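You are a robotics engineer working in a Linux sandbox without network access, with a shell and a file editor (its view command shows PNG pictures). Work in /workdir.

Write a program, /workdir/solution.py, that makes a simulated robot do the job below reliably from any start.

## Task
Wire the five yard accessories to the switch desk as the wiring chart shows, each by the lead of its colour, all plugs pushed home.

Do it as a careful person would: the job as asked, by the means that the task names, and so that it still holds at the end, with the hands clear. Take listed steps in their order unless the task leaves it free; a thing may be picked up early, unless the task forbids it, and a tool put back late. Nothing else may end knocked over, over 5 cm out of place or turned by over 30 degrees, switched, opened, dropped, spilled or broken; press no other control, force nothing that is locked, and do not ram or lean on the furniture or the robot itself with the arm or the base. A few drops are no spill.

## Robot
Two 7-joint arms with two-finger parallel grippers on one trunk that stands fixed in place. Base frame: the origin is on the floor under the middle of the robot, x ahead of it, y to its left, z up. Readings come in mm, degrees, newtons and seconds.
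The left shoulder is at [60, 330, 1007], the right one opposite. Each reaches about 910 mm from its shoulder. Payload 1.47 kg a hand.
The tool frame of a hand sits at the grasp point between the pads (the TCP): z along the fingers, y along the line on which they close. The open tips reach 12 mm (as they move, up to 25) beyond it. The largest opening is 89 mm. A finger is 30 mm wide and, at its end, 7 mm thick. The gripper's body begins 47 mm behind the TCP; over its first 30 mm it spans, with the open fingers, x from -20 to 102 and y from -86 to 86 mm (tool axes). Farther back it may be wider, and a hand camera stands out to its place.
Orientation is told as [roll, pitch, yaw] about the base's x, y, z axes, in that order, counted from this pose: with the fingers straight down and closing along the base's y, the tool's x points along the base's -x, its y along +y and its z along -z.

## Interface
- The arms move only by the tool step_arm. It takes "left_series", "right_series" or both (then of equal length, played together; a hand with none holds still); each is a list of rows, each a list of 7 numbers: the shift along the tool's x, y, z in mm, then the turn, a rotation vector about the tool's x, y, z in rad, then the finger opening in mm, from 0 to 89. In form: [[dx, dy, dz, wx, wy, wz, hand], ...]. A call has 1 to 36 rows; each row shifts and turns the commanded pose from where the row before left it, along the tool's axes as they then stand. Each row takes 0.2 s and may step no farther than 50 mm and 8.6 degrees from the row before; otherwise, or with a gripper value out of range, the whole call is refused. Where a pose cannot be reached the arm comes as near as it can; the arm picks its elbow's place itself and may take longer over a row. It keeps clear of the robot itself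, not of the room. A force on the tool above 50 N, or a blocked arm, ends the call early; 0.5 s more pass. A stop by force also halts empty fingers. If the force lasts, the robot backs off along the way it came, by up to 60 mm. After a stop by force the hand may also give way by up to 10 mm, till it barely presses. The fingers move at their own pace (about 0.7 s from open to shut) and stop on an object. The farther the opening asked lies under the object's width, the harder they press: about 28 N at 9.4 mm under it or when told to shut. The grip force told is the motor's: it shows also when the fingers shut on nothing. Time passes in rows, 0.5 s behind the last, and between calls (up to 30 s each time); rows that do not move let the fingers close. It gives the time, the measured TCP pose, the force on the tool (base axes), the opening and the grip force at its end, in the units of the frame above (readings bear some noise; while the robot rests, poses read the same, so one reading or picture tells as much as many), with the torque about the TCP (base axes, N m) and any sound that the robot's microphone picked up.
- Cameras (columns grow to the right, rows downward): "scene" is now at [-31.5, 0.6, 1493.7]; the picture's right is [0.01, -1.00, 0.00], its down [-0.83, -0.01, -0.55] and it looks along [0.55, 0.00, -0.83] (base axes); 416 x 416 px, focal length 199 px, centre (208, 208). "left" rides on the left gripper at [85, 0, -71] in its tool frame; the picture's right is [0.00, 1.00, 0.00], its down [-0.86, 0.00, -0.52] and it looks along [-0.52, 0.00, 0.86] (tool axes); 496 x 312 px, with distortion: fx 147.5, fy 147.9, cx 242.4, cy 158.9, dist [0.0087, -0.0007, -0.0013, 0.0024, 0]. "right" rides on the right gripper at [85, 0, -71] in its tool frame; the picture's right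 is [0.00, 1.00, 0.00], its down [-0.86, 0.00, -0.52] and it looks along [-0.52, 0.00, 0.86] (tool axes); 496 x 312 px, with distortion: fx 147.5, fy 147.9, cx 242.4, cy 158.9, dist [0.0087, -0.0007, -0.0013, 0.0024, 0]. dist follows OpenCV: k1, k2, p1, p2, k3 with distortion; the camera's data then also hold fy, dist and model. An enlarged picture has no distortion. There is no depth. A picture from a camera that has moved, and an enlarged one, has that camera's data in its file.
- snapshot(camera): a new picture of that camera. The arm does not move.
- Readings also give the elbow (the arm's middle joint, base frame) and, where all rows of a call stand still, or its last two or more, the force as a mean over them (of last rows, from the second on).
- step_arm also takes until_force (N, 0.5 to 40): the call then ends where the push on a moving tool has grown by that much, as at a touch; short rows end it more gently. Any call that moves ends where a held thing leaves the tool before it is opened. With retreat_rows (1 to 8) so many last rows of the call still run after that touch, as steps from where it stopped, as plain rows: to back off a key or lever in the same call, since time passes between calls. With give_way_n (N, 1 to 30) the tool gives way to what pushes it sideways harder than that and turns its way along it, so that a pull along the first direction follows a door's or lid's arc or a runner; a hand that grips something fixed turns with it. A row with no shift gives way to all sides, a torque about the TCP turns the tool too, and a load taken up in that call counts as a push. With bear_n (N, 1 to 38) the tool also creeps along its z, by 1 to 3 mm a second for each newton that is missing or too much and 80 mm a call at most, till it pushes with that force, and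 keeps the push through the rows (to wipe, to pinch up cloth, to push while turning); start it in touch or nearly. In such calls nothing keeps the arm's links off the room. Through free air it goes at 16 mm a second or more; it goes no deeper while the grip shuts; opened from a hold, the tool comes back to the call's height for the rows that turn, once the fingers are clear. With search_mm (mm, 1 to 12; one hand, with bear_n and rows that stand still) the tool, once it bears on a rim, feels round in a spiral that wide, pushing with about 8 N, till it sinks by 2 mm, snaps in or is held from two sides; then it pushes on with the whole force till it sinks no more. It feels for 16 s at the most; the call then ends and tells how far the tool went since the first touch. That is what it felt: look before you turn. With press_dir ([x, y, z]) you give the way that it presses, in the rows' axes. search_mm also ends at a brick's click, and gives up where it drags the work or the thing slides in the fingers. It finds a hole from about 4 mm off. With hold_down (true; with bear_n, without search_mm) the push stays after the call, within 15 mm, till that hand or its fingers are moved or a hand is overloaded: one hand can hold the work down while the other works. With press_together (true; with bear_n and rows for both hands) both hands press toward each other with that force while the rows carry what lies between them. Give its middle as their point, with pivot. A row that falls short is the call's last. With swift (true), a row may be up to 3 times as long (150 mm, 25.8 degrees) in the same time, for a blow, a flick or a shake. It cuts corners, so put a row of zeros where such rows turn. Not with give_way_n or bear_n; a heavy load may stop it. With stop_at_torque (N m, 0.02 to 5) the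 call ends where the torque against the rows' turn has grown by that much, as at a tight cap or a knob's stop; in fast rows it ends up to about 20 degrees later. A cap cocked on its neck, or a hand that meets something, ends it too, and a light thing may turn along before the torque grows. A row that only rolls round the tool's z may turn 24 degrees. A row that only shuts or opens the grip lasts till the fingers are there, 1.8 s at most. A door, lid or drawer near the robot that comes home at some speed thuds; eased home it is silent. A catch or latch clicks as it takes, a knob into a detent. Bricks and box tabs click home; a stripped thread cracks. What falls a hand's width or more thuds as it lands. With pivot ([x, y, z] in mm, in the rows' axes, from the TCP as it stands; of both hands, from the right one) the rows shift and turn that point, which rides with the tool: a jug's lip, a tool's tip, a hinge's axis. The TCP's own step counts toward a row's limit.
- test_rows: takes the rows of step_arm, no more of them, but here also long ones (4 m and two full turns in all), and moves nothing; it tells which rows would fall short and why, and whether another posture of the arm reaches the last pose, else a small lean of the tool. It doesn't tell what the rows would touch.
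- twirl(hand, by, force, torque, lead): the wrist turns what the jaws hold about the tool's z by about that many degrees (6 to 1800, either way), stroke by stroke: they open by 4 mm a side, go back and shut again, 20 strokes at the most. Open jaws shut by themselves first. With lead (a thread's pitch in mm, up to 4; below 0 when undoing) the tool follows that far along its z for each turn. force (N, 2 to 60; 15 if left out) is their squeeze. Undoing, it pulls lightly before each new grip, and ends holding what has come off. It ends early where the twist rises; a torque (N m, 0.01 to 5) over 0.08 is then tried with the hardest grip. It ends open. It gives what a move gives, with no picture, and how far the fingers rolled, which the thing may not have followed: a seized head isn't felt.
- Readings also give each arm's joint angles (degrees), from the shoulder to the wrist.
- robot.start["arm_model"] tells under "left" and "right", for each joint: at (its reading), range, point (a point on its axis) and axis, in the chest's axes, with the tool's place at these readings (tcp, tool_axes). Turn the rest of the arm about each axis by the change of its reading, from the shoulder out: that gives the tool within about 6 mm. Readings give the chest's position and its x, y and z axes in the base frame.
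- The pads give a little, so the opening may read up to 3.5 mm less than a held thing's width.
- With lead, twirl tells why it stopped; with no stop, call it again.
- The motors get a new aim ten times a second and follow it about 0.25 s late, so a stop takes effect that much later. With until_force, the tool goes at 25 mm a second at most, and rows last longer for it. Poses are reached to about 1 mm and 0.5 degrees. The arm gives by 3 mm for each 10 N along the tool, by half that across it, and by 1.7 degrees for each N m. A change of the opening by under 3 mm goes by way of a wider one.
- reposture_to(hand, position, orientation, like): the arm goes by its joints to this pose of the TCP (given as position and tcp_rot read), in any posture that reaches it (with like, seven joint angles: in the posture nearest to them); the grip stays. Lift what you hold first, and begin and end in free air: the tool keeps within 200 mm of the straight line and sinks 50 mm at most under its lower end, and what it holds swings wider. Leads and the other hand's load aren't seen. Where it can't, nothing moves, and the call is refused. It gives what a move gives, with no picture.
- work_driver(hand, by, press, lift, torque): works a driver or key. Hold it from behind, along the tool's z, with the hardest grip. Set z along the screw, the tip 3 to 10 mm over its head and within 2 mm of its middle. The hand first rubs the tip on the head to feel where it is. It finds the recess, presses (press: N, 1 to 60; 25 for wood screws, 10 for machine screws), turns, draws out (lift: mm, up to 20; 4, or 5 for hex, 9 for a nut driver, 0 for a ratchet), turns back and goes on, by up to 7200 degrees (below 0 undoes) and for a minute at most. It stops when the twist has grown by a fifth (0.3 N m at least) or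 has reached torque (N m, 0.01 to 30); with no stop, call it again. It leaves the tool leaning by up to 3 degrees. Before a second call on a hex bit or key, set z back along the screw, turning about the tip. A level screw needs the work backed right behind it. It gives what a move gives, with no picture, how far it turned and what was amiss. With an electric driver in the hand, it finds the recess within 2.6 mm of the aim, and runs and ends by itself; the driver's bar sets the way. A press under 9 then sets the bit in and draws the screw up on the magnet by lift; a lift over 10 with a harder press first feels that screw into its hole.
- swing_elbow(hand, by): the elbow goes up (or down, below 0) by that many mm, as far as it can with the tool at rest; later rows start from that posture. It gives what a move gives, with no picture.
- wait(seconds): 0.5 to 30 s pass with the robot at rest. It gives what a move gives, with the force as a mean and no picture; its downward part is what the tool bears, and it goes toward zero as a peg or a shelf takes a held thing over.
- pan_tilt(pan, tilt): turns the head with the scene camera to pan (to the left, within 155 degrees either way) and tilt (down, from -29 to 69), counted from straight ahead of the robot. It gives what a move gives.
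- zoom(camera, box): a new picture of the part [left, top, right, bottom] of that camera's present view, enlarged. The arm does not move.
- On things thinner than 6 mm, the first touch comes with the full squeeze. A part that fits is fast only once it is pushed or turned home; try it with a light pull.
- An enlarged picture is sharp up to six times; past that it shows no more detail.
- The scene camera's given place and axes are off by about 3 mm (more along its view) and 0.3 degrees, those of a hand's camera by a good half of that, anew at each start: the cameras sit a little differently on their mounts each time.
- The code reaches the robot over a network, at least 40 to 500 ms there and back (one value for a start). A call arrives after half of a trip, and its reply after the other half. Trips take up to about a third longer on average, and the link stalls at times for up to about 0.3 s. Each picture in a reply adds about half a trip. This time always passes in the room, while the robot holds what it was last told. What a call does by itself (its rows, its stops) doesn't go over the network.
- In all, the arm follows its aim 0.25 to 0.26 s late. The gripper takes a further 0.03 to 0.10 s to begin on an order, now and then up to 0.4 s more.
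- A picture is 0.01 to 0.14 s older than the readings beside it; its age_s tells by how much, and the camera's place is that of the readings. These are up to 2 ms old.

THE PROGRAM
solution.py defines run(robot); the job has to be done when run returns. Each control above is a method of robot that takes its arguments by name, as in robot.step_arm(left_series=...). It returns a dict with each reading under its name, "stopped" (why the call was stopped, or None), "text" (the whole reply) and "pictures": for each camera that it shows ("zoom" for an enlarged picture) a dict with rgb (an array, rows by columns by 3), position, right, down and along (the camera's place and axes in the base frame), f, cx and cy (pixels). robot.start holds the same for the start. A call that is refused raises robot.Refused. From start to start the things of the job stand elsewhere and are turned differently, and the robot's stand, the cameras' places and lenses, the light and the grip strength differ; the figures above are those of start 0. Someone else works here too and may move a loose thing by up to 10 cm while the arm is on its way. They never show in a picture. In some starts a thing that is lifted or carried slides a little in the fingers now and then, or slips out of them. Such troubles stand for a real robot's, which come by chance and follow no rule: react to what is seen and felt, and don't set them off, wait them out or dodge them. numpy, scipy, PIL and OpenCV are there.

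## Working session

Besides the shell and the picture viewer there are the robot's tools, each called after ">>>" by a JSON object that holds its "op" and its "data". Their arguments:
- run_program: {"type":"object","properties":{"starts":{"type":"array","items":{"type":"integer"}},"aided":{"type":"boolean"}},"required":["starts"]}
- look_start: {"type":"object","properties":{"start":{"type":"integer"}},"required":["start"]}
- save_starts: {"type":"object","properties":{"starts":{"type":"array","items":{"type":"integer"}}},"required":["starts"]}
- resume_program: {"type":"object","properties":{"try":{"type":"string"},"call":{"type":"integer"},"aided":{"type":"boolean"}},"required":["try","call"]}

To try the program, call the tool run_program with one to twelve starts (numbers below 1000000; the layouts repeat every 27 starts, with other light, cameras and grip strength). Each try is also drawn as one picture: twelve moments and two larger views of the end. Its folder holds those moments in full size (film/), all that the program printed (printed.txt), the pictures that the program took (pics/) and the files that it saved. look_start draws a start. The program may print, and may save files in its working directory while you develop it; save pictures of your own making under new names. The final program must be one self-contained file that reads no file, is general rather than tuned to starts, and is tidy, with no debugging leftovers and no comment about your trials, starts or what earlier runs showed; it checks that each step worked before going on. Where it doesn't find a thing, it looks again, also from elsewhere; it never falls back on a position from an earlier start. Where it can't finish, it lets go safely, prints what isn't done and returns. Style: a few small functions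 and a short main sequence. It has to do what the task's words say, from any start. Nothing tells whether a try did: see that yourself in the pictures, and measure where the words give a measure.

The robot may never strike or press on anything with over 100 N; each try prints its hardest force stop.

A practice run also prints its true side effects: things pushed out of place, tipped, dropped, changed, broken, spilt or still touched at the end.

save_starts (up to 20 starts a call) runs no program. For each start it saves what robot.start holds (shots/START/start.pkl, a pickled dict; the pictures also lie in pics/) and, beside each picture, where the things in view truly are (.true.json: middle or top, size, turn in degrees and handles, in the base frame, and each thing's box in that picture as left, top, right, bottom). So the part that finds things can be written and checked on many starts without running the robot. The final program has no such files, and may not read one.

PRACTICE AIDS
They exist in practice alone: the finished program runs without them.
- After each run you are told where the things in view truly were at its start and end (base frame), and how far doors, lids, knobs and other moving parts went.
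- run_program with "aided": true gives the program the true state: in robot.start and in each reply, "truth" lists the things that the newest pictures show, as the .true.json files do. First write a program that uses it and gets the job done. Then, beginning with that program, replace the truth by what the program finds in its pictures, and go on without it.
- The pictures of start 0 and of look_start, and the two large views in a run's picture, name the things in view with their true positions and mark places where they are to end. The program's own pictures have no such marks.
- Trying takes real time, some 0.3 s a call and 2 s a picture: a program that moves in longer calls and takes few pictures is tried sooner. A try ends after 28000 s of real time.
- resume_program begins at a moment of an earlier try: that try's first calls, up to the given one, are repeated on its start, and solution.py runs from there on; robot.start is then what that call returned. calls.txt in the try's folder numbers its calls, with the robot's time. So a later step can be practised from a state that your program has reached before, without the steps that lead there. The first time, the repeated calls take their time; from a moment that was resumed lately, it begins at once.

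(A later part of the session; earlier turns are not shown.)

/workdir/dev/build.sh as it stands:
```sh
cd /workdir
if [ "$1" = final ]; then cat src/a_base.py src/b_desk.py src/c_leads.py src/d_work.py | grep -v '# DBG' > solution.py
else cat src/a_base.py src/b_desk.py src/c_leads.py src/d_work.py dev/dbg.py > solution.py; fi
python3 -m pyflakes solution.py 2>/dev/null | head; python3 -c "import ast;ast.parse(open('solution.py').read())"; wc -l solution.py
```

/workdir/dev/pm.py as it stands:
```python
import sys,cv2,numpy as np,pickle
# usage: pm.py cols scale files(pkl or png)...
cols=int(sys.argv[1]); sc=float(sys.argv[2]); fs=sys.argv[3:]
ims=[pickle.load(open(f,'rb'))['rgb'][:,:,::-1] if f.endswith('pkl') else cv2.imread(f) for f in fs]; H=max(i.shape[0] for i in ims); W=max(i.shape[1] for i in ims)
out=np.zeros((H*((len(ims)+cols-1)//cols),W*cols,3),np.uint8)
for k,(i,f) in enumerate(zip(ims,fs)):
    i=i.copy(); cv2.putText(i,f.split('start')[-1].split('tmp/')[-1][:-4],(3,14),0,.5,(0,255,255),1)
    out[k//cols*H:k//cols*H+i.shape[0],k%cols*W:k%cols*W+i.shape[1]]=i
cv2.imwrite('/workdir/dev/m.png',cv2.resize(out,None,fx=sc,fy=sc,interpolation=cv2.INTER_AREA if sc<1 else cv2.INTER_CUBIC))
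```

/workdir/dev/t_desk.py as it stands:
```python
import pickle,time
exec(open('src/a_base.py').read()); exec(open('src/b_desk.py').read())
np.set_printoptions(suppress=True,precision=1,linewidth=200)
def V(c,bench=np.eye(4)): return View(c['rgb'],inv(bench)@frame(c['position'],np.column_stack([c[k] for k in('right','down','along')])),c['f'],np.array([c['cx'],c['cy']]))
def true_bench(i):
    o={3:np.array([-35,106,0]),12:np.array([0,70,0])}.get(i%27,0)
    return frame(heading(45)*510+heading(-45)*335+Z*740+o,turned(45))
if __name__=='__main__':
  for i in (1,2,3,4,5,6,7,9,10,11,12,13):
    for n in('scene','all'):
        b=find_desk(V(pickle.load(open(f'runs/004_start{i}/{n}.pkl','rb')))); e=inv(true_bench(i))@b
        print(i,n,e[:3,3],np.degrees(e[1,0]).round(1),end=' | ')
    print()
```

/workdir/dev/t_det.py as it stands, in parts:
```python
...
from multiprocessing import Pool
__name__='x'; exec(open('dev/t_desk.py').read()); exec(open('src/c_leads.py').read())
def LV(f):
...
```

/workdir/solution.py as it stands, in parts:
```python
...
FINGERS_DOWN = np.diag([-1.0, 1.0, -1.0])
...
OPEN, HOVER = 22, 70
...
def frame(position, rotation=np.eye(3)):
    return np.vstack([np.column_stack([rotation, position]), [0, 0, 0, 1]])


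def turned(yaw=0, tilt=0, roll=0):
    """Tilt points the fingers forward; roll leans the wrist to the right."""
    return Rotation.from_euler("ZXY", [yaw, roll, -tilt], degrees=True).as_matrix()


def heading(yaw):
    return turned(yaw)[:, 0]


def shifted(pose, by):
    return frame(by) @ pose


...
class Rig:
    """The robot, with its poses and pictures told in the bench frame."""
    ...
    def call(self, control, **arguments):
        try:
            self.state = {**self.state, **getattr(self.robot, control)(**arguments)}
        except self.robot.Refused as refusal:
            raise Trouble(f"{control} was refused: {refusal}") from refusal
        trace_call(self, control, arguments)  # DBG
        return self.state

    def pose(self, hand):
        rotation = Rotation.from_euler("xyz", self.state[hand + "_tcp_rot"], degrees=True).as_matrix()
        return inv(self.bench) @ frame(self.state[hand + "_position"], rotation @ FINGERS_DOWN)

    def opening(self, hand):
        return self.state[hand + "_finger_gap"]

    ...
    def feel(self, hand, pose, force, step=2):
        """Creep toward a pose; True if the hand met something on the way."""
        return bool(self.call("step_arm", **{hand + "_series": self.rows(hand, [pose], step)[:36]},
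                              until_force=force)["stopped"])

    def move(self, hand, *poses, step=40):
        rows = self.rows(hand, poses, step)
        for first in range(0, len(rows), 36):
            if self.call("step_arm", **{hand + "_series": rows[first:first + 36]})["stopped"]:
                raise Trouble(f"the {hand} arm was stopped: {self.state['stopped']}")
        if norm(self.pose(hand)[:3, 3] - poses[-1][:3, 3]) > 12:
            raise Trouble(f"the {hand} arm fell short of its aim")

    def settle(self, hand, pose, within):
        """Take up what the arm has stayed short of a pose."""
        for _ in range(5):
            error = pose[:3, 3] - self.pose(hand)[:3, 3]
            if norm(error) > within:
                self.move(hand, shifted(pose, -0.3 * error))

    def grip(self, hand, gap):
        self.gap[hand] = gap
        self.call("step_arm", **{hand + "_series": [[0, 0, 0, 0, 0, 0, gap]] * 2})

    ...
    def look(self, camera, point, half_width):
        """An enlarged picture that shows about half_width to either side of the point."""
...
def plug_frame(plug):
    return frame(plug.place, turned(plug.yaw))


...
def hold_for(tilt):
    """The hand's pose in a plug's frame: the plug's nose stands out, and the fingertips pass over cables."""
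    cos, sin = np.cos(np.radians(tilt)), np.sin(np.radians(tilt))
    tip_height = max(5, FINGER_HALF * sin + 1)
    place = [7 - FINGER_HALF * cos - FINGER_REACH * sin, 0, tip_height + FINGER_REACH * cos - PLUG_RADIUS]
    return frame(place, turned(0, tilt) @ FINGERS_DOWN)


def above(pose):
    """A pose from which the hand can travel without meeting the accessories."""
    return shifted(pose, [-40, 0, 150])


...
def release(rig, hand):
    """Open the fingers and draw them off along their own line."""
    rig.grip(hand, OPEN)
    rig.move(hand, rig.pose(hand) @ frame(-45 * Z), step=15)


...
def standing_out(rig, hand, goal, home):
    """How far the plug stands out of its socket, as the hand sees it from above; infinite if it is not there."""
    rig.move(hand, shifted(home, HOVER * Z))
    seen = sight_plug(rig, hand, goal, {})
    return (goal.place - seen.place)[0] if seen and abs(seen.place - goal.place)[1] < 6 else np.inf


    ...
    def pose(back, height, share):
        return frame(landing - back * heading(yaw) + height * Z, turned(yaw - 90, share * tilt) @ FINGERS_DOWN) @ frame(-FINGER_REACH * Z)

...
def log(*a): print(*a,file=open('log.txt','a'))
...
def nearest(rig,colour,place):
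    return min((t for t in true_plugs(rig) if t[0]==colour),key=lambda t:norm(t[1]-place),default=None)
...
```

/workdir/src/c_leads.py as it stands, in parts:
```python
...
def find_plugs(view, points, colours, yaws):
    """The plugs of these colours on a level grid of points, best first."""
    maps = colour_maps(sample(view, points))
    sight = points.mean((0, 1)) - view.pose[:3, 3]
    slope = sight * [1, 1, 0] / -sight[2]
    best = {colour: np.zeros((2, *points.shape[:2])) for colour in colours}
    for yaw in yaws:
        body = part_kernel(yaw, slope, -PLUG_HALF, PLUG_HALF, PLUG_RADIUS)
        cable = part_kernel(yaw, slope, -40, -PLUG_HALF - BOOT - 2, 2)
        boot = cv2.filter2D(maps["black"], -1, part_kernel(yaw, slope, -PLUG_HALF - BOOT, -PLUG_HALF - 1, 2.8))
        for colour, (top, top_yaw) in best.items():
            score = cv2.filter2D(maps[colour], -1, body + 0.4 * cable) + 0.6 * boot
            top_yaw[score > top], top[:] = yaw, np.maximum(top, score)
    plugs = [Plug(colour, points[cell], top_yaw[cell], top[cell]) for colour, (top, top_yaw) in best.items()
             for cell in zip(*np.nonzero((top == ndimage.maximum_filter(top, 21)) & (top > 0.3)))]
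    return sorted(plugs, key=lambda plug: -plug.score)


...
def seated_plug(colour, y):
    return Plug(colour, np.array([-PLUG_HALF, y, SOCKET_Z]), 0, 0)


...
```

>>> {"op": "run_program", "data": {"starts": [28,29,30,31], "aided": true}}

```text
start 28: the program ran to its end; ended at 852 s after 516 calls; force stops 0; side effects: none; picture: runs/020_start28/film.png
truly, at the start (base frame, mm): red lead middle [564.0, -95.0, 743.0]; red plug middle [641.0, -12.0, 747.0], turned 126.0 degrees; red plug middle [670.0, -55.0, 746.0], turned 125.0 degrees; yellow lead middle [395.0, -5.0, 743.0]; yellow plug middle [448.0, 95.0, 746.0], turned 139.0 degrees; yellow plug middle [487.0, 61.0, 746.0], turned 139.0 degrees; green lead middle [567.0, -198.0, 743.0]; green plug middle [658.0, -130.0, 746.0], turned 114.0 degrees; green plug middle [679.0, -177.0, 746.0], turned 114.0 degrees; blue lead middle [546.0, -66.0, 743.0]; blue plug middle [541.0, 41.0, 746.0], turned 159.0 degrees; blue plug middle [601.0, 42.0, 746.0], turned 167.0 degrees; white lead middle [417.0, 105.0, 743.0]; white plug middle [479.0, 178.0, 746.0], turned 151.0 degrees; white plug middle [525.0, 153.0, 746.0], turned 151.0 degrees; door lever middle [361.0, 519.0, 1021.0], turned to -0.0 degrees (shut 0.0, open 40.0)
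truly, at the end (base frame, mm): red lead middle [549.0, 21.0, 753.0]; red plug middle [534.0, 168.0, 769.0], turned 135.0 degrees; red plug middle [696.0, 7.0, 768.0], turned 135.0 degrees; yellow lead middle [428.0, 130.0, 752.0]; yellow plug middle [439.0, 265.0, 768.0], turned 135.0 degrees; yellow plug middle [562.0, 142.0, 768.0], turned 135.0 degrees; green lead middle [593.0, -29.0, 753.0]; green plug middle [589.0, 115.0, 768.0], turned 135.0 degrees; green plug middle [738.0, -35.0, 767.0], turned 135.0 degrees; blue lead middle [477.0, 83.0, 753.0]; blue plug middle [481.0, 222.0, 768.0], turned 135.0 degrees; blue plug middle [615.0, 88.0, 768.0], turned 135.0 degrees; white lead middle [635.0, -66.0, 755.0]; white plug middle [642.0, 61.0, 768.0], turned 135.0 degrees; white plug middle [781.0, -78.0, 768.0], turned 135.0 degrees; door lever middle [361.0, 519.0, 1021.0], turned to -0.0 degrees (shut 0.0, open 40.0)
truly, parts that move: door lever turns from 0 (shut) to 40 (open) degrees: -0 at the start, -0 to -0 on the way, -0 at the end
Trying again: the plug did not snap in.

start 29: the program ran to its end; ended at 558 s after 370 calls; force stops 0; side effects: none; picture: runs/020_start29/film.png
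truly, at the start (base frame, mm): red lead middle [576.0, -101.0, 743.0]; red plug middle [646.0, -12.0, 746.0], turned 129.0 degrees; red plug middle [679.0, -52.0, 746.0], turned 129.0 degrees; yellow lead middle [416.0, 44.0, 743.0]; yellow plug middle [484.0, 135.0, 746.0], turned 130.0 degrees; yellow plug middle [517.0, 95.0, 746.0], turned 130.0 degrees; green lead middle [677.0, -241.0, 743.0]; green plug middle [699.0, -129.0, 746.0], turned 156.0 degrees; green plug middle [747.0, -151.0, 746.0], turned 156.0 degrees; blue lead middle [506.0, -62.0, 743.0]; blue plug middle [564.0, 36.0, 746.0], turned 137.0 degrees; blue plug middle [601.0, 0.0, 746.0], turned 137.0 degrees; white lead middle [333.0, 37.0, 742.0]; white plug middle [412.0, 119.0, 746.0], turned 123.0 degrees; white plug middle [440.0, 75.0, 746.0], turned 124.0 degrees; door lever middle [361.0, 519.0, 1021.0], turned to -0.0 degrees (shut 0.0, open 40.0)
truly, at the end (base frame, mm): red lead middle [546.0, 24.0, 756.0]; red plug middle [535.0, 168.0, 768.0], turned 135.0 degrees; red plug middle [696.0, 7.0, 768.0], turned 135.0 degrees; yellow lead middle [428.0, 129.0, 753.0]; yellow plug middle [439.0, 265.0, 768.0], turned 135.0 degrees; yellow plug middle [562.0, 142.0, 768.0], turned 135.0 degrees; green lead middle [591.0, -11.0, 761.0]; green plug middle [589.0, 115.0, 768.0], turned 135.0 degrees; green plug middle [738.0, -35.0, 768.0], turned 135.0 degrees; blue lead middle [476.0, 84.0, 753.0]; blue plug middle [481.0, 222.0, 768.0], turned 135.0 degrees; blue plug middle [615.0, 88.0, 768.0], turned 135.0 degrees; white lead middle [653.0, -40.0, 763.0]; white plug middle [642.0, 61.0, 768.0], turned 135.0 degrees; white plug middle [781.0, -78.0, 768.0], turned 135.0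 degrees; door lever middle [361.0, 519.0, 1021.0], turned to -0.0 degrees (shut 0.0, open 40.0)
truly, parts that move: door lever turns from 0 (shut) to 40 (open) degrees: -0 at the start, -0 to -0 on the way, -0 at the end
Trying again: the white cable is no longer where it was seen.

start 30: the program ran to its end; ended at 484 s after 329 calls; force stops 0; side effects: none; picture: runs/020_start30/film.png
truly, at the start (base frame, mm): red lead middle [520.0, 51.0, 743.0]; red plug middle [620.0, 105.0, 746.0], turned 105.0 degrees; red plug middle [634.0, 55.0, 746.0], turned 109.0 degrees; yellow lead middle [370.0, 134.0, 743.0]; yellow plug middle [406.0, 241.0, 746.0], turned 148.0 degrees; yellow plug middle [451.0, 214.0, 746.0], turned 148.0 degrees; green lead middle [620.0, -30.0, 743.0]; green plug middle [708.0, 43.0, 746.0], turned 116.0 degrees; green plug middle [731.0, -4.0, 746.0], turned 116.0 degrees; blue lead middle [508.0, 65.0, 744.0]; blue plug middle [547.0, 173.0, 746.0], turned 144.0 degrees; blue plug middle [589.0, 143.0, 747.0], turned 145.0 degrees; white lead middle [294.0, 248.0, 743.0]; white plug middle [368.0, 335.0, 746.0], turned 127.0 degrees; white plug middle [399.0, 294.0, 746.0], turned 127.0 degrees; door lever middle [326.0, 625.0, 1021.0], turned to -0.0 degrees (shut 0.0, open 40.0)
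truly, at the end (base frame, mm): red lead middle [520.0, 51.0, 743.0]; red plug middle [620.0, 105.0, 746.0], turned 105.0 degrees; red plug middle [634.0, 55.0, 746.0], turned 109.0 degrees; yellow lead middle [390.0, 239.0, 751.0]; yellow plug middle [403.0, 371.0, 768.0], turned 135.0 degrees; yellow plug middle [526.0, 248.0, 768.0], turned 135.0 degrees; green lead middle [620.0, -30.0, 743.0]; green plug middle [708.0, 43.0, 746.0], turned 116.0 degrees; green plug middle [731.0, -4.0, 746.0], turned 116.0 degrees; blue lead middle [508.0, 65.0, 744.0]; blue plug middle [547.0, 173.0, 746.0], turned 144.0 degrees; blue plug middle [589.0, 143.0, 747.0], turned 145.0 degrees; white lead middle [323.0, 367.0, 614.0]; white plug middle [325.0, 371.0, 413.0], turned -146.0 degrees; white plug middle [382.0, 316.0, 760.0], turned 42.0 degrees; dusting cloth middle [508.0, -679.0, 803.0], its own corners [[745.0, -682.0, 803.0], [517.0, -451.0, 804.0], [283.0, -674.0, 803.0], [510.0, -904.0, 805.0]], 100% lying open
truly, parts that move: door lever turns from 0 (shut) to 40 (open) degrees: -0 at the start, -0 to -0 on the way, -0 at the end
Trying again: the right arm fell short of its aim.
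Trying again: there is no place for the white lead within reach.
Trying again: there is no place for the white lead within reach.
Trying again: there is no place for the white lead within reach.
Trying again: the white plug is out of reach.

start 31: the program ran to its end; ended at 494 s after 333 calls; force stops 0; side effects: none; picture: runs/020_start31/film.png
truly, at the start (base frame, mm): red lead middle [578.0, -82.0, 743.0]; red plug middle [635.0, 17.0, 746.0], turned 137.0 degrees; red plug middle [673.0, -19.0, 746.0], turned 137.0 degrees; yellow lead middle [454.0, 73.0, 743.0]; yellow plug middle [493.0, 180.0, 746.0], turned 147.0 degrees; yellow plug middle [535.0, 151.0, 746.0], turned 148.0 degrees; green lead middle [644.0, -203.0, 743.0]; green plug middle [717.0, -116.0, 746.0], turned 127.0 degrees; green plug middle [749.0, -157.0, 746.0], turned 127.0 degrees; blue lead middle [469.0, -15.0, 743.0]; blue plug middle [530.0, 84.0, 746.0], turned 137.0 degrees; blue plug middle [563.0, 46.0, 746.0], turned 130.0 degrees; white lead middle [340.0, 101.0, 743.0]; white plug middle [391.0, 203.0, 746.0], turned 140.0 degrees; white plug middle [431.0, 170.0, 746.0], turned 140.0 degrees; door lever middle [361.0, 519.0, 1021.0], turned to -0.0 degrees (shut 0.0, open 40.0)
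truly, at the end (base frame, mm): red lead middle [548.0, 31.0, 752.0]; red plug middle [535.0, 168.0, 768.0], turned 135.0 degrees; red plug middle [696.0, 7.0, 768.0], turned 135.0 degrees; yellow lead middle [427.0, 131.0, 752.0]; yellow plug middle [439.0, 265.0, 768.0], turned 135.0 degrees; yellow plug middle [562.0, 141.0, 768.0], turned 135.0 degrees; green lead middle [608.0, 11.0, 759.0]; green plug middle [588.0, 115.0, 768.0], turned 135.0 degrees; green plug middle [738.0, -35.0, 768.0], turned 135.0 degrees; blue lead middle [476.0, 85.0, 752.0]; blue plug middle [481.0, 222.0, 768.0], turned 135.0 degrees; blue plug middle [615.0, 88.0, 768.0], turned 135.0 degrees; white lead middle [662.0, -34.0, 757.0]; white plug middle [642.0, 61.0, 768.0], turned 135.0 degrees; white plug middle [781.0, -78.0, 768.0], turned 135.0 degrees; door lever middle [361.0, 519.0, 1021.0], turned to -0.0 degrees (shut 0.0, open 40.0)
truly, parts that move: door lever turns from 0 (shut) to 40 (open) degrees: -0 at the start, -0 to -0 on the way, -0 at the end
```

```bash
cd /workdir; bash dev/brief.sh 020
```

```text
== runs/020_start28
survey 23 n=10 fit 0.37 [596.8 123.1 739.8]
aside 0 [-215.1  120.8    0. ] [-60.4  -0.    0. ] to -125 -330.0 45 15 |bend 0.78 [2. 1. 0.] |pinch [-211.2  123.9   25.5] 2.6
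scan04 c8.5 yellow(-123,33,0)->38 L t8
scan10 c8.5 yellow(-124,84,0)->212 L t8
scan16 c8.5 blue(-100,-19,20)->152 L t8
scan22 c5.0 blue(-43,-67,0)->-38 L t8
scan28 c7.1 red(-73,-175,-30)->-152 R t8
scan34 c6.8 red(-41,-74,-60)->76 L t8 |push 0 [ 2.2 -0.1  3.3] False |push 2 [5.5 0.6 5.4] False |push 3 [5.7 0.6 5.5] False |TROUBLE the plug did not snap in
scan40 c15.3 green(-136,-221,-20)->0 R t8
scan46 c10.1 green(-150,-266,-70)->-212 R t20
scan52 c10.6 white(-140,-330,80)->-76 R+ t8
scan56 c9.9 white(-100,-344,-50)->-272 R+ t20
scan58 c17.4 red(-76,74,30)->76 L t8 |push 0 [ 0.6 -0.1  1. ] False |push 2 [4.8 0.1 0.1] False
RESULT t 851 seated 10 bad []
== runs/020_start29
survey 22 n=10 fit 0.7 [597.  122.5 740. ]
aside 0 [-325.1  145.6    0. ] [-94.7  -0.    0. ] to -125 -393.96068877698684 45 15 |bend 0.21 [-2. -2.  0.] |TROUBLE the white cable is no longer where it was seen
aside 6 [-312.9  117.9    0. ] [-44.  -0.   0.] to -125 -396.6931811129796 45 15 |bend 0.41 [-3. -3.  0.] |pinch [-314.5  113.8   25. ] 2.9
scan04 c8.3 yellow(-73,39,-10)->38 L t8
scan06 c8.3 yellow(-72,97,0)->212 L t8
scan08 c8.3 blue(-83,-34,0)->152 L t8
scan10 c6.4 blue(-79,-82,-50)->-38 L t8
scan12 c6.4 red(-59,-127,-10)->76 L t8
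scan14 c4.4 red(-64,-173,-50)->-152 R t8
scan16 c4.4 green(-106,-245,20)->0 R+ t8
scan18 c1.9 green(-87,-280,-70)->-212 R t20
scan20 c1.9 white(-129,-464,40)->-272 R+ t8 r-30
scan22 c0.0 white(-101,-372,-80)->-76 R t8
RESULT t 557 seated 10 bad []
== runs/020_start30
survey 21 n=10 fit 0.3 [561.5 228.5 740.4]
aside 0 [-255.1  217.4    0. ] [-93.5  -0.    0. ] to -125 -332.40921373811864 45 15 |bend 0.62 [ 1. -8.  0.] |pinch [-253.4  209.4   24.8] 2.5 |TROUBLE the right arm fell short of its aim |TROUBLE there is no place for the white lead within reach |TROUBLE there is no place for the white lead within reach |TROUBLE there is no place for the white lead within reach
scan22 c21.9 yellow(-88,76,10)->38 L t8
scan28 c21.5 yellow(-100,127,10)->211 L t8
scan32 t=370 r(-45,-121,-30|1.3) r(-71,-168,-30|1.3) g(-27,-227,-20|1.1) g(-44,-276,-20|1.2) b(-49,-20,10|1.5) b(-40,-71,10|1.5) w(-59,197,-100|1.7) BAD(array([-65.3, 188.7,  19.6]), np.float64(87.1026177472543), 86)
scan34 t=395 r(-45,-130,-30|1.5) r(-72,-177,-30|1.4) g(-27,-235,-20|1.2) g(-44,-285,-20|1.3) b(-49,-20,10|1.5) b(-40,-71,10|1.5) w(-59,197,-100|1.7) BAD(array([-65.3, 188.7,  19.6]), np.float64(87.1026177472543), 86)
scan34 c48.1 white(-59,197,-100)->-75 |TROUBLE the white plug is out of reach
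RESULT t 482 seated 2 bad [('red', 75, ('red', array([ -45.7, -128.8,    5.6]), np.float64(-29.897382252745693), 90)), ('red', -152, ('red', array([ -45.7, -128.8,    5.6]), np.float64(-29.897382252745693), 90)), ('green', 0, ('green', array([ -27.1, -234.8,  
== runs/020_start31
survey 21 n=10 fit 0.34 [596.4 122.7 740.1]
aside 0 [-268.7  153.4    0. ] [-65.7  -0.    0. ] to -125 -362.1505502868811 45 15 |bend 0.5 [-7.  3.  0.] |pinch [-273.1  158.1   25. ] 3.0
scan02 c5.2 yellow(-28,116,10)->212 L t8
scan04 c4.3 blue(-70,22,0)->152 L t8
scan06 c2.5 yellow(-18,67,-10)->38 L t8
scan08 c2.0 blue(-72,-27,-40)->-38 L t8
scan10 c2.0 red(-41,-150,0)->-153 L t8
scan12 c2.0 red(-42,-99,0)->76 L t8
scan14 c2.0 green(-85,-301,-10)->-213 R t20
scan16 c2.1 green(-65,-249,-60)->0 R t8
scan18 c1.1 white(-97,-381,50)->-273 R+ t8 r-15
scan20 c0.0 white(-114,-327,-100)->-76 R t8
RESULT t 494 seated 10 bad []
```

```bash
cd /workdir; r=runs/020_start30; awk '$2>36 && $2<85' $r/moves.txt | cut -c1-330; grep -A12 "^scan34" runs/020_start28/log.txt | cut -c1-200; grep "^scan" runs/020_start28/log.txt | head -5 | cut -c1-220; grep -A9 "^scan58" runs/020_start28/log.txt | cut -c1-200
```

```text
28 36.6 step_arm right [-383.4 -513.6  261.4] [-83.3  -0.1  -0.4] F [0.5 1.1 0.1] gap 88.8 J [  -6.   22.   -1.   83.    0.   76. -147.] el [-654. -183.  516.] None []
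35 52.2 step_arm right [-170.  -103.2  197. ] [-70.3  -0.    0.1] F [ 0.4 -0.3  0.1] gap 88.8 J [  27.   24.   14.   92.   -6.   66. -112.] el [-589.  -79.  515.] None []
36 55.7 step_arm right [-254.6  217.8  136.3] [-93.4   0.1   0.1] F [ 0.6 -0.2 -0.1] gap 21.6 J [ 53.  24.  22. 103. -11.  55. -52.] el [-595.    1.  516.] None []
38 57.9 step_arm right [-252.7  210.2   44.2] [-93.3   0.1   0.1] F [0.5 0.8 0.3] gap 21.6 J [ 55.  32.  18. 107. -14.  43. -50.] el [-558.   10.  488.] None []
39 59.0 step_arm right [-251.6  208.6   42.8] [-93.9  -0.2  -0.3] F [0. 0. 0.] gap 21.6 J [ 55.  32.  18. 107. -13.  43. -51.] el [-557.    9.  488.] None []
40 60.9 step_arm right [-254.1  210.8   43.7] [-93.2   0.2   0.1] F [-0.2 -0.5  1.1] gap 21.6 J [ 56.  32.  18. 107. -14.  43. -50.] el [-557.   10.  488.] None []
41 62.0 step_arm right [-253.3  210.1   42.5] [-93.7  -0.1  -0.3] F [0.4 0.1 0.5] gap 21.6 J [ 55.  32.  18. 107. -14.  43. -50.] el [-556.    9.  489.] None []
42 64.6 step_arm right [-252.8  208.4   24.9] [-93.7  -0.1   0.3] F [-0.1 -0.   0.7] gap 21.6 J [ 56.  34.  17. 108. -15.  40. -50.] el [-551.   12.  484.] stopped in row 8 (right hand): the force on the tool changed by as much as was asked; the commanded pose now lies on the row's line, as far along as the tool got ["stopped in
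43 66.0 step_arm right [-253.4  209.4   24.8] [-93.7  -0.1   0.4] F [-0.2  0.5 -1.5] gap 2.5 J [ 56.  34.  17. 108. -15.  40. -49.] el [-555.   11.  484.] None []
44 70.3 step_arm right [-183.   210.6  245.6] [-92.2   3.   -0.2] F [ -3.7   5.5 -13.7] gap 2.5 J [ 57.  33.  20.  70. -14.  81. -56.] el [-554.   18.  485.] None []
45 71.6 step_arm right [-183.3  201.2  245. ] [-92.2   3.3  -0.5] F [ -3.3   5.8 -13.4] gap 2.5 J [ 56.  33.  20.  70. -14.  81. -57.] el [-557.   15.  486.] None []
46 74.5 step_arm right [-176.5  206.9   66.2] [-93.3  -0.1   0.5] F [-0.1 -0.1  1.1] gap 2.5 J [ 54.  41.  19.  87. -16.  54. -54.] el [-523.   10.  454.] None []
47 76.0 step_arm right [-177.   206.9   65.8] [-93.3  -0.1   0.3] F [ 0.  -0.4  0.3] gap 21.7 J [ 54.  41.  19.  87. -16.  54. -54.] el [-523.   10.  454.] None []
48 77.5 step_arm right [-176.5  206.8  110.3] [-93.3  -0.1   0.4] F [-0.3  1.   0.5] gap 21.7 J [ 53.  38.  20.  86. -14.  59. -55.] el [-534.    9.  465.] None []
49 78.9 step_arm right [-216.9  205.3  199.8] [-93.2  -0.2   0.3] F [-0.4 -0.5 -0.2] gap 21.7 J [ 53.  25.  21.  90. -10.  66. -56.] el [-587.   -1.  510.] None []
51 84.0 step_arm right [-385.3 -499.5  260.5] [-84.9  -0.3  -0.1] F [ 1.  -0.1  0.2] gap 21.7 J [   0.   22.   -9.   82.    4.   76. -149.] el [-640. -160.  517.] None []
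scan34 t=479 r(-41,-74,-60|1.5) g(-136,-221,-20|1.5) g(-158,-270,-20|1.3) w(-140,-330,80|1.8) w(-100,-374,80|1.6)
plan 6.8 red [-41.  -74.    6.5] -60.0 -> 76
grip left -126 tilt 8 roll 0
  sight10 off [ 0. -5.  0.] 9 score 1.47 err [ 4.3 -5.3 -3.7] 3 tilt 72
  hold [-0.4 -0.3  0. ] 13.0
  pre05 [-14.9   0.2  -0.2] [0.2 7.8 0. ] ('red', array([-33.8,  76.2,  32.2]), np.float64(-0.10287954852023518), 71)
  push 0 [ 2.2 -0.1  3.3] False
  push 1 [ 2.6 -0.   3.1] False
  push 2 [5.5 0.6 5.4] False
  push 3 [5.7 0.6 5.5] False
TROUBLE the plug did not snap in
scan38 t=547 r(-77,74,30|1.5) g(-139,-222,-20|1.2) g(-158,-270,-20|1.3)
scan40 t=570 r(-77,74,30|1.5) g(-136,-221,-20|1.5) g(-155,-270,-20|1.3) w(-140,-330,80|1.7) w(-99,-374,80|1.5)
scan00 t=39 r(-66,-127,-10|1.3) r(-76,-178,-10|1.4) y(-127,85,0|1.5) y(-123,33,0|1.5) g(-138,-222,-20|1.2) g(-158,-270,-20|1.3) b(-100,-19,20|1.5) b(-58,-61,30|1.6) w(-46,120,10|1.5) w(-32,70,10|1.5)
scan02 t=96 r(-66,-127,-10|1.3) r(-76,-178,-10|1.4) y(-127,85,0|1.5) y(-123,33,0|1.5) g(-138,-222,-20|1.2) g(-158,-270,-20|1.3) b(-100,-19,20|1.5) b(-58,-61,30|1.6)
scan04 t=120 r(-63,-127,-10|1.6) r(-74,-177,-10|1.6) y(-124,85,0|1.6) y(-123,33,0|1.5) g(-136,-221,-20|1.5) g(-155,-269,-20|1.4) b(-100,-19,20|1.5) b(-54,-60,30|1.6) w(-140,-329,80|1.7) w(-100,-374,80|1.6)
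scan08 t=170 r(-66,-127,-10|1.3) r(-76,-178,-10|1.4) y(-127,85,0|1.4) g(-138,-222,-20|1.2) g(-158,-270,-20|1.3) b(-100,-19,20|1.5) b(-58,-61,30|1.6)
scan10 t=194 r(-63,-127,-10|1.6) r(-73,-178,-10|1.6) y(-124,84,0|1.6) g(-136,-221,-20|1.5) g(-155,-270,-20|1.3) b(-97,-19,20|1.5) b(-58,-61,30|1.6) w(-139,-330,80|1.7) w(-99,-374,80|1.6)
scan58 t=808 r(-76,74,30|1.4)
plan 17.4 red [-76.   74.    6.5] 30.0 -> 76
grip left -126 tilt 8 roll 0
  sight19 off [4. 3. 0.] 0 score 1.52 err [ 3.5  1.4 -1.7] 1 tilt 83
  hold [-0.3  0.6 -0.4] 13.3
  pre10 [-14.2   0.2  -0.1] [-0.4  8.3 -0.2] ('red', array([-30.9,  76.2,  29.2]), np.float64(-0.10287954852023518), 84)
  push 0 [ 0.6 -0.1  1. ] False
  push 1 [ 4.9 -0.3  0.2] True
  push 2 [4.8 0.1 0.1] False
  sight20 off [3. 0. 0.] 0 score 1.69 err [ 3.1 -0.1 -1.2] 0 tilt 86
```

```bash
cd /workdir; r=runs/020_start28; ls $r/pre*; python3 dev/pm.py 4 0.9 $r/scan04.pkl $r/scan05.pkl $r/scan35.pkl $r/scan53.pkl $r/pre05.pkl $r/pre10.pkl runs/020_start29/bend00.pkl runs/020_start29/scan21.pkl $r/end00.pkl runs/020_start29/end00.pkl runs/020_start31/end00.pkl runs/020_start30/scan02.pkl
```

```text
runs/020_start28/pre00.pkl
runs/020_start28/pre01.pkl
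runs/020_start28/pre02.pkl
runs/020_start28/pre03.pkl
runs/020_start28/pre04.pkl
runs/020_start28/pre05.pkl
runs/020_start28/pre06.pkl
runs/020_start28/pre07.pkl
runs/020_start28/pre08.pkl
runs/020_start28/pre09.pkl
runs/020_start28/pre10.pkl
```

View /workdir/dev/m.png

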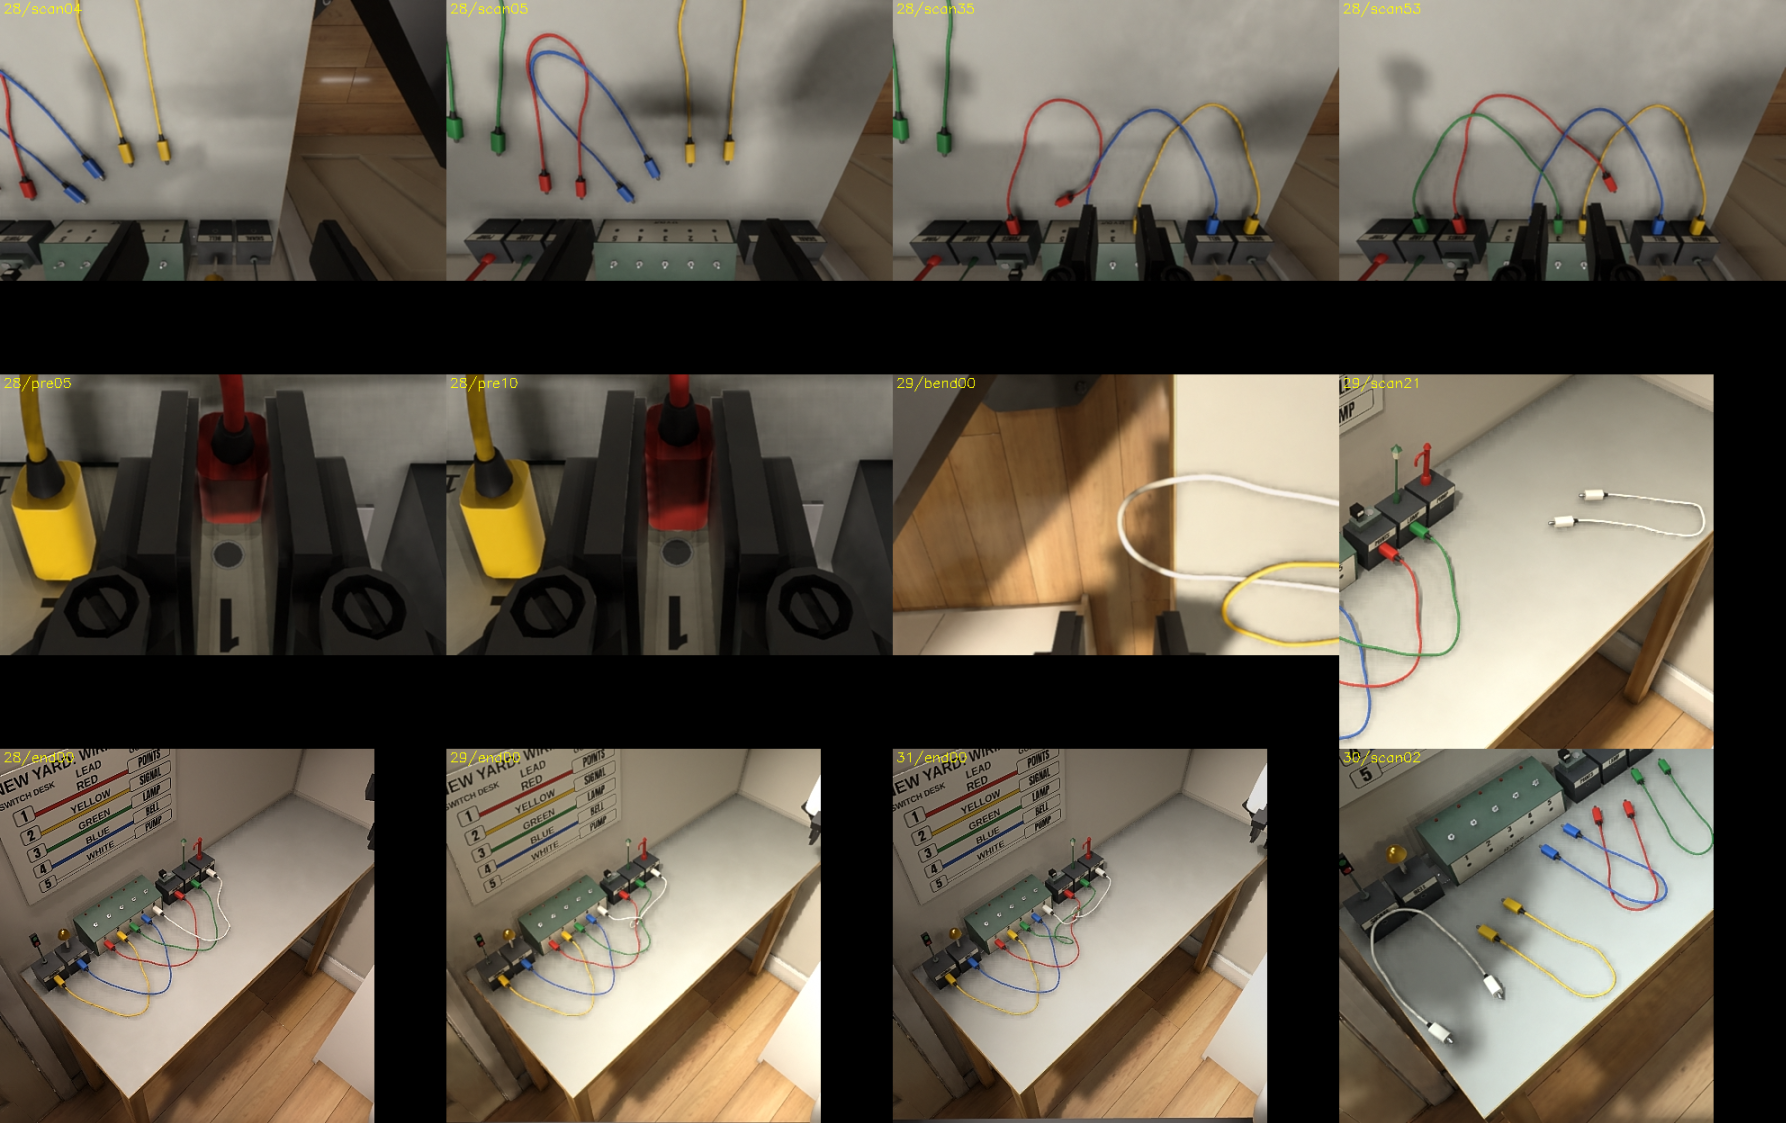

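```bash
cd /workdir; ls runs/020_start30/film; python3 dev/pm.py 2 1 runs/020_start30/film/0[12]*.png runs/020_start28/scan03.pkl runs/020_start28/scan09.pkl; awk '$2>492 && $2<520' runs/020_start28/moves.txt | sed 's/J \[[^]]*\] el \[[^]]*\]//' | cut -c1-150; sed -n '1,3p;300,304p' runs/020_start28/calls.txt | cut -c1-120; python3 dev/t_det.py hs3 020_start28 020_start29 020_start31
```

```text
00_0s.png
01_23s.png
02_52s.png
03_70s.png
04_96s.png
05_125s.png
06_164s.png
07_208s.png
08_268s.png
09_315s.png
10_402s.png
11_484s.png
295 492.4 step_arm left [-47.5 -66.2 101.5] [-60.2   7.9   0.3] F [-0.1  0.1  0.4] gap 21.9  None []
297 495.3 step_arm left [-48.  -72.1  48.3] [-50.8   8.2  -0.1] F [ 0.2 -0.2 -0.8] gap 21.9  None []
298 496.4 step_arm left [-48.  -70.5  50.1] [-51.4   7.7  -0.2] F [ 0.6  0.2 -0.5] gap 21.9  None []
299 498.6 step_arm left [-47.7 -66.5  28.1] [-50.8   8.1  -0.1] F [-0.  -0.7 -0.6] gap 21.9  None []
300 499.7 step_arm left [-48.  -70.6  29.6] [-50.8   8.1  -0.1] F [ 0.4 -0.  -0.2] gap 21.9  None []
301 501.2 step_arm left [-48.1 -70.6  29.8] [-50.8   8.1   0.4] F [-0.4 -0.8  1.1] gap 13.0  None []
302 504.2 step_arm left [-69.6  76.8  75.7] [-0.3  7.8 -0.1] F [-0.1 -0.7 -0.9] gap 13.0  None []
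303 505.7 step_arm left [-39.3  75.8  50.4] [ 0.1  7.7 -0.1] F [0.4 0.1 0.3] gap 13.0  None []
304 506.7 step_arm left [-38.1  75.7  51.6] [0.1 8.1 0.3] F [ 0.6 -0.5  0.5] gap 13.0  None []
305 507.8 step_arm left [-38.2  75.8  51.5] [ 0.1  8.5 -0. ] F [-0.2  0.1  0. ] gap 13.0  None []
306 508.9 step_arm left [-37.3  77.   51.2] [0.2 7.8 0. ] F [ 0.8 -0.1 -1.1] gap 13.0  None []
307 509.9 step_arm left [-36.7  76.3  51.4] [-0.3  7.8 -0.1] F [0.4 0.4 0.3] gap 13.0  None []
308 511.0 step_arm left [-38.4  76.3  51.1] [0.2 7.8 0. ] F [ 0.6  0.6 -0.8] gap 13.0  None []
310 515.4 step_arm left [-21.3  76.   54.6] [0.1 7.8 0. ] F [-1.6  1.1  1.8] gap 13.0  stopped in row 13 (left hand): the force on the tool changed by
311 517.6 step_arm left [-20.8  76.1  54.4] [-0.2  7.9 -0.1] F [-1.6  1.4  3.7] gap 12.6  stopped in row 7 (left hand): the force on the tool changed 
1 0.2 s test_rows
2 2.6 s step_arm
3 3.0 s test_rows
300 499.7 s step_arm
301 501.2 s step_arm
302 504.2 s step_arm
303 505.7 s step_arm
304 506.7 s step_arm
red 13 score [1.38, 1.47, 1.54] err [1.7, 3.6, 6.9] yaw [1.0, 3.0] false 0.67 ['020_28/sight10']
yellow 12 score [1.58, 1.58, 1.64] err [1.2, 1.9, 2.0] yaw [0.0, 1.0] false 0.98 []
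green 12 score [1.09, 1.16, 1.29] err [1.3, 1.9, 2.0] yaw [0.0, 2.0] false 0.8 []
blue 12 score [1.43, 1.46, 1.53] err [1.2, 1.6, 1.7] yaw [0.0, 2.0] false 0.71 []
white 13 score [1.19, 1.21, 1.58] err [1.5, 2.0, 2.5] yaw [0.0, 5.0] false 1.32 []
red 17 true [('020_28/scan27', 1.26), ('020_28/scan21', 1.28)] 1.34 yaw 4 false [('020_31/scan21', 0.69, [-88.0, -125.0]), ('020_31/scan21', 0.65, [-113.0, -100.0])]
yellow 8 true [('020_29/scan00', 1.32), ('020_29/scan00', 1.35)] 1.46 yaw 5 false [('020_28/scan00', 0.68, [-163.0, 87.0]), ('020_31/scan18', 0.63, [-63.0, 40.0])]
green 27 true [('020_28/scan15', 1.21), ('020_28/scan03', 1.21)] 1.26 yaw 2 false [('020_29/scan03', 0.7, [-118.0, -311.0]), ('020_29/scan15', 0.69, [-118.0, -311.0])]
blue 9 true [('020_31/scan00', 1.36), ('020_31/scan06', 1.43)] 1.48 yaw 5 false [('020_28/scan00', 0.7, [-85.0, -82.0]), ('020_28/scan00', 0.67, [-131.0, -36.0])]
white 38 true [('020_28/scan33', 0.96), ('020_28/scan51', 0.96)] 1.49 yaw 7 false [('020_31/scan12', 0.99, [-230.0, 286.0]), ('020_31/scan00', 0.99, [-230.0, 286.0])]
```

View /workdir/dev/m.png

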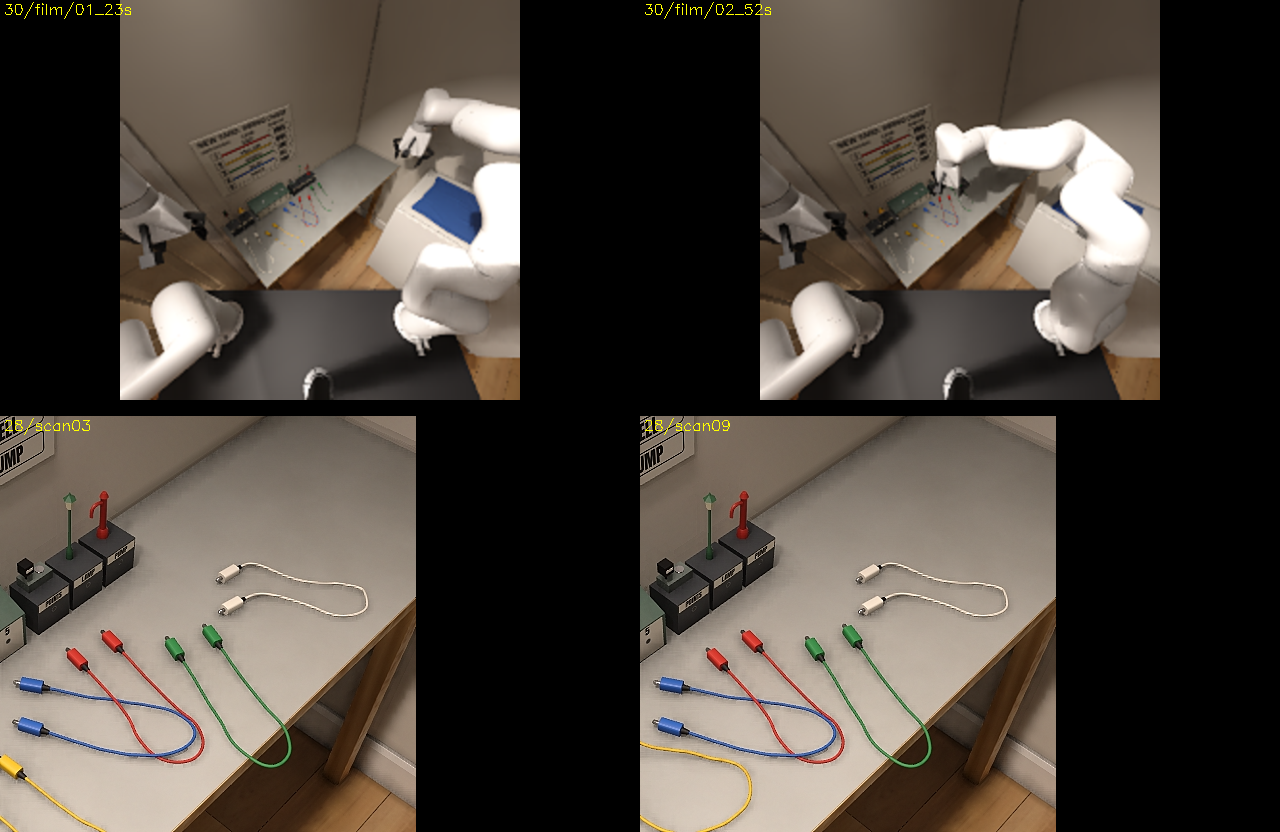

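```bash
cd /workdir; python3 - <<'E'
s=open('src/c_leads.py').read()
s=s.replace('''    best = {colour: np.zeros((2, *points.shape[:2])) for colour in colours}
''','''    best = {colour: np.zeros((2, *points.shape[:2])) for colour in colours}
    disc = cv2.getStructuringElement(cv2.MORPH_ELLIPSE, (9, 9))
    solid = {colour: (2 * cv2.morphologyEx(maps[colour], cv2.MORPH_OPEN, disc) + maps[colour]) / 3 for colour in colours}
''')
s=s.replace("score = cv2.filter2D(maps[colour], -1, body + 0.4 * cable) + 0.6 * boot","score = cv2.filter2D(solid[colour], -1, body) + 0.25 * cv2.filter2D(maps[colour], -1, cable) + 0.6 * boot")
open('src/c_leads.py','w').write(s)
E
python3 dev/t_det.py hs3 019 020_start28 020_start29 020_start31;  python3 dev/t_plug.py s | cut -c1-110; python3 dev/pm.py 1 1.5 runs/020_start30/film/03*.png
cat > dev/x4.py <<'E'
def test_rig(robot,i):
    robot.start={**robot.start,'pictures':{c:robot.snapshot(camera=c)['pictures'][c] for c in ('left','right','scene')}}
    rig=Rig(robot); o={3:np.array([-35,106,0]),12:np.array([0,70,0])}.get(i%27,0)
    rig.bench=frame(heading(45)*510+heading(-45)*335+Z*740+o,turned(45)); return rig
def run(robot):
    rig=test_rig(robot,28); h='left'; rig.gap[h]=0; goal=seated_plug('red',76); home=plug_frame(goal)@hold_for(8)
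    def T(tag):
        rig.look('scene',[0,76,28],100); t=nearest(rig,'red',goal.place); log(tag,rig.pose(h)[:3,3]-home[:3,3],rig.opening(h),t[1:],[w for w in('snap','pop') if w in last])
    last=''; T('jam')
    last=rig.call('step_arm',left_series=[[0,0,0,0,0,0,OPEN]]*2)['text']; rig.gap[h]=OPEN; rig.call('wait',seconds=1); T('open')
    rig.move(h,shifted(home,-2*X),step=5); rig.settle(h,shifted(home,-2*X),1); rig.grip(h,0); T('regrip')
    rig.feel(h,shifted(rig.pose(h),25*X),17); last=rig.state['text']; T('push')
    for k in range(7):
        rig.move(h,shifted(rig.pose(h),-1.5*X),step=1); last=rig.state['text']; T(f'pull{k} {rig.state["left_ft_force"]}')
        if 'pop' in last: break
    rig.grip(h,OPEN); rig.call('wait',seconds=2); last=rig.state['text']; T('let go')
    release(rig,h); log('out',standing_out(rig,h,goal,home)); T('end')
    rig.move(h,above(home))
    for place,yaw in (((130,470,1090),45),((110,480,1100),30)):
        W=inv(rig.bench)@frame(place,turned(yaw)@FINGERS_DOWN)
        for P in (W,above(plug_frame(seated_plug('',212))@hold_for(8)),W,above(plug_frame(seated_plug('',-152))@hold_for(8)),W):
            rig.move(h,P); log(rig.pose(h)[:3,3],np.round(rig.state['left_joint angles']),(inv(rig.bench)@[*rig.state['left_elbow'],1])[:3])
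E
bash dev/build.sh; cat dev/x4.py >> solution.py; sed -n '310,316p' runs/020_start28/calls.txt
```

```text
red 17 score [1.23, 1.32, 1.42] err [1.9, 3.3, 8.3] yaw [1.0, 3.0] false 0.51 ['020_28/sight10']
yellow 16 score [1.42, 1.42, 1.47] err [1.6, 2.3, 2.7] yaw [0.0, 1.0] false 0.97 []
green 16 score [0.91, 0.93, 1.11] err [1.4, 1.9, 2.2] yaw [0.0, 2.0] false 0.59 []
blue 16 score [1.09, 1.13, 1.39] err [1.6, 2.4, 2.6] yaw [0.0, 2.0] false 0.54 []
white 17 score [0.94, 1.11, 1.41] err [1.2, 2.0, 2.5] yaw [0.0, 3.0] false 1.17 []
red 23 true [('020_28/scan27', 1.12), ('020_28/scan21', 1.15)] 1.24 yaw 4 false [('020_28/scan00', 0.52, [-17.0, 103.0]), ('020_31/scan00', 0.51, [-12.0, 106.0])]
yellow 12 true [('020_29/scan00', 1.24), ('020_29/scan00', 1.25)] 1.34 yaw 5 false [('020_28/scan00', 0.52, [-17.0, 103.0]), ('019_27/scan24', 0.5, [-15.0, 103.0])]
green 34 true [('020_29/scan03', 1.01), ('020_29/scan09', 1.01)] 1.13 yaw 4 false [('020_29/scan03', 0.6, [-118.0, -311.0]), ('020_29/scan15', 0.6, [-118.0, -311.0])]
blue 14 true [('019_27/scan12', 1.27), ('020_31/scan00', 1.27)] 1.37 yaw 5 false [('020_28/scan00', 0.54, [-85.0, -82.0]), ('020_28/scan00', 0.52, [-17.0, 103.0])]
white 47 true [('020_28/scan45', 0.93), ('020_28/scan51', 0.94)] 1.44 yaw 7 false [('020_31/scan03', 0.93, [-281.0, -247.0]), ('020_31/scan15', 0.93, [-281.0, -247.0])]
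1 r1.13 r1.11 y0.91 y0.87 g0.94 g0.91 b1.18 b1.06 w1.39 w1.52 | false ['w0.77@-61,-74', 'w0.75@-243,-120', 'w0
2 r1.07 r1.08 y1.05 y1.07 g0.95 g1.01 b1.29 b0.99 w1.47 w1.57 | false ['w0.93@-110,-81', 'w0.93@-285,-328', 'w
3 r0.97 r0.98 y1.16 y1.17 g0.86 g0.91 b1.11 b0.94 w1.62 w1.55 | false ['b0.92@-48,-80', 'w0.74@-16,-224', 'w0.
4 r1.02 r1.10 y1.13 y1.10 g0.88 g0.92 b1.17 b1.11 w1.50 w1.47 | false ['w0.94@-288,-250', 'w0.83@-310,222', 'w
5 r1.26 r0.84 y1.16 y1.04 g0.95 g0.94 b1.20 b1.07 w1.48 w1.50 | false ['w1.05@-121,-80', 'b0.90@-32,-80', 'w0.
6 r1.03 r1.07 y1.12 y1.09 g0.87 g0.90 b1.13 b1.12 w1.54 w1.59 | false ['w0.93@-128,-159', 'w0.74@-291,-80', 'w
7 r1.08 r1.13 y1.09 y1.15 g0.85 g0.92 b1.17 b1.13 w1.64 w1.68 | false ['w0.69@-155,-114', 'w0.68@-287,-148', '
9 r1.14 r1.11 y0.88 y0.90 g0.78 g0.78 b1.30 b1.32 w1.52 w1.45 | false ['w0.87@-289,-34', 'w0.87@-310,-272', 'w
10 r1.07 r1.17 y1.05 y1.09 g0.92 g0.89 b0.66 b1.02 w1.50 w1.42 | false ['b0.72@-22,-80', 'w0.66@-53,-80', 'w0.
11 r1.01 r1.10 y1.14 y1.21 g0.74 g0.72 b1.11 b1.16 w1.53 w1.62 | false ['w0.80@-246,-81', 'w0.71@-292,-67', 'w
12 r1.10 r1.08 y0.93 y1.05 g0.88 g0.88 b1.11 b1.13 w1.45 w1.42 | false ['w0.56@-83,155', 'r0.55@-8,105', 'r0.5
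13 r1.03 r1.12 y1.18 y1.24 g0.84 g0.88 b1.09 b1.14 w1.68 w1.54 | false ['w0.98@-310,226', 'w0.88@-310,140', 'w
5.80722188949585
938 solution.py
310 515.4 s step_arm
311 517.6 s step_arm
312 530.2 s step_arm
313 532.5 s step_arm
314 534.7 s step_arm
315 535.8 s step_arm
316 538.4 s step_arm
```

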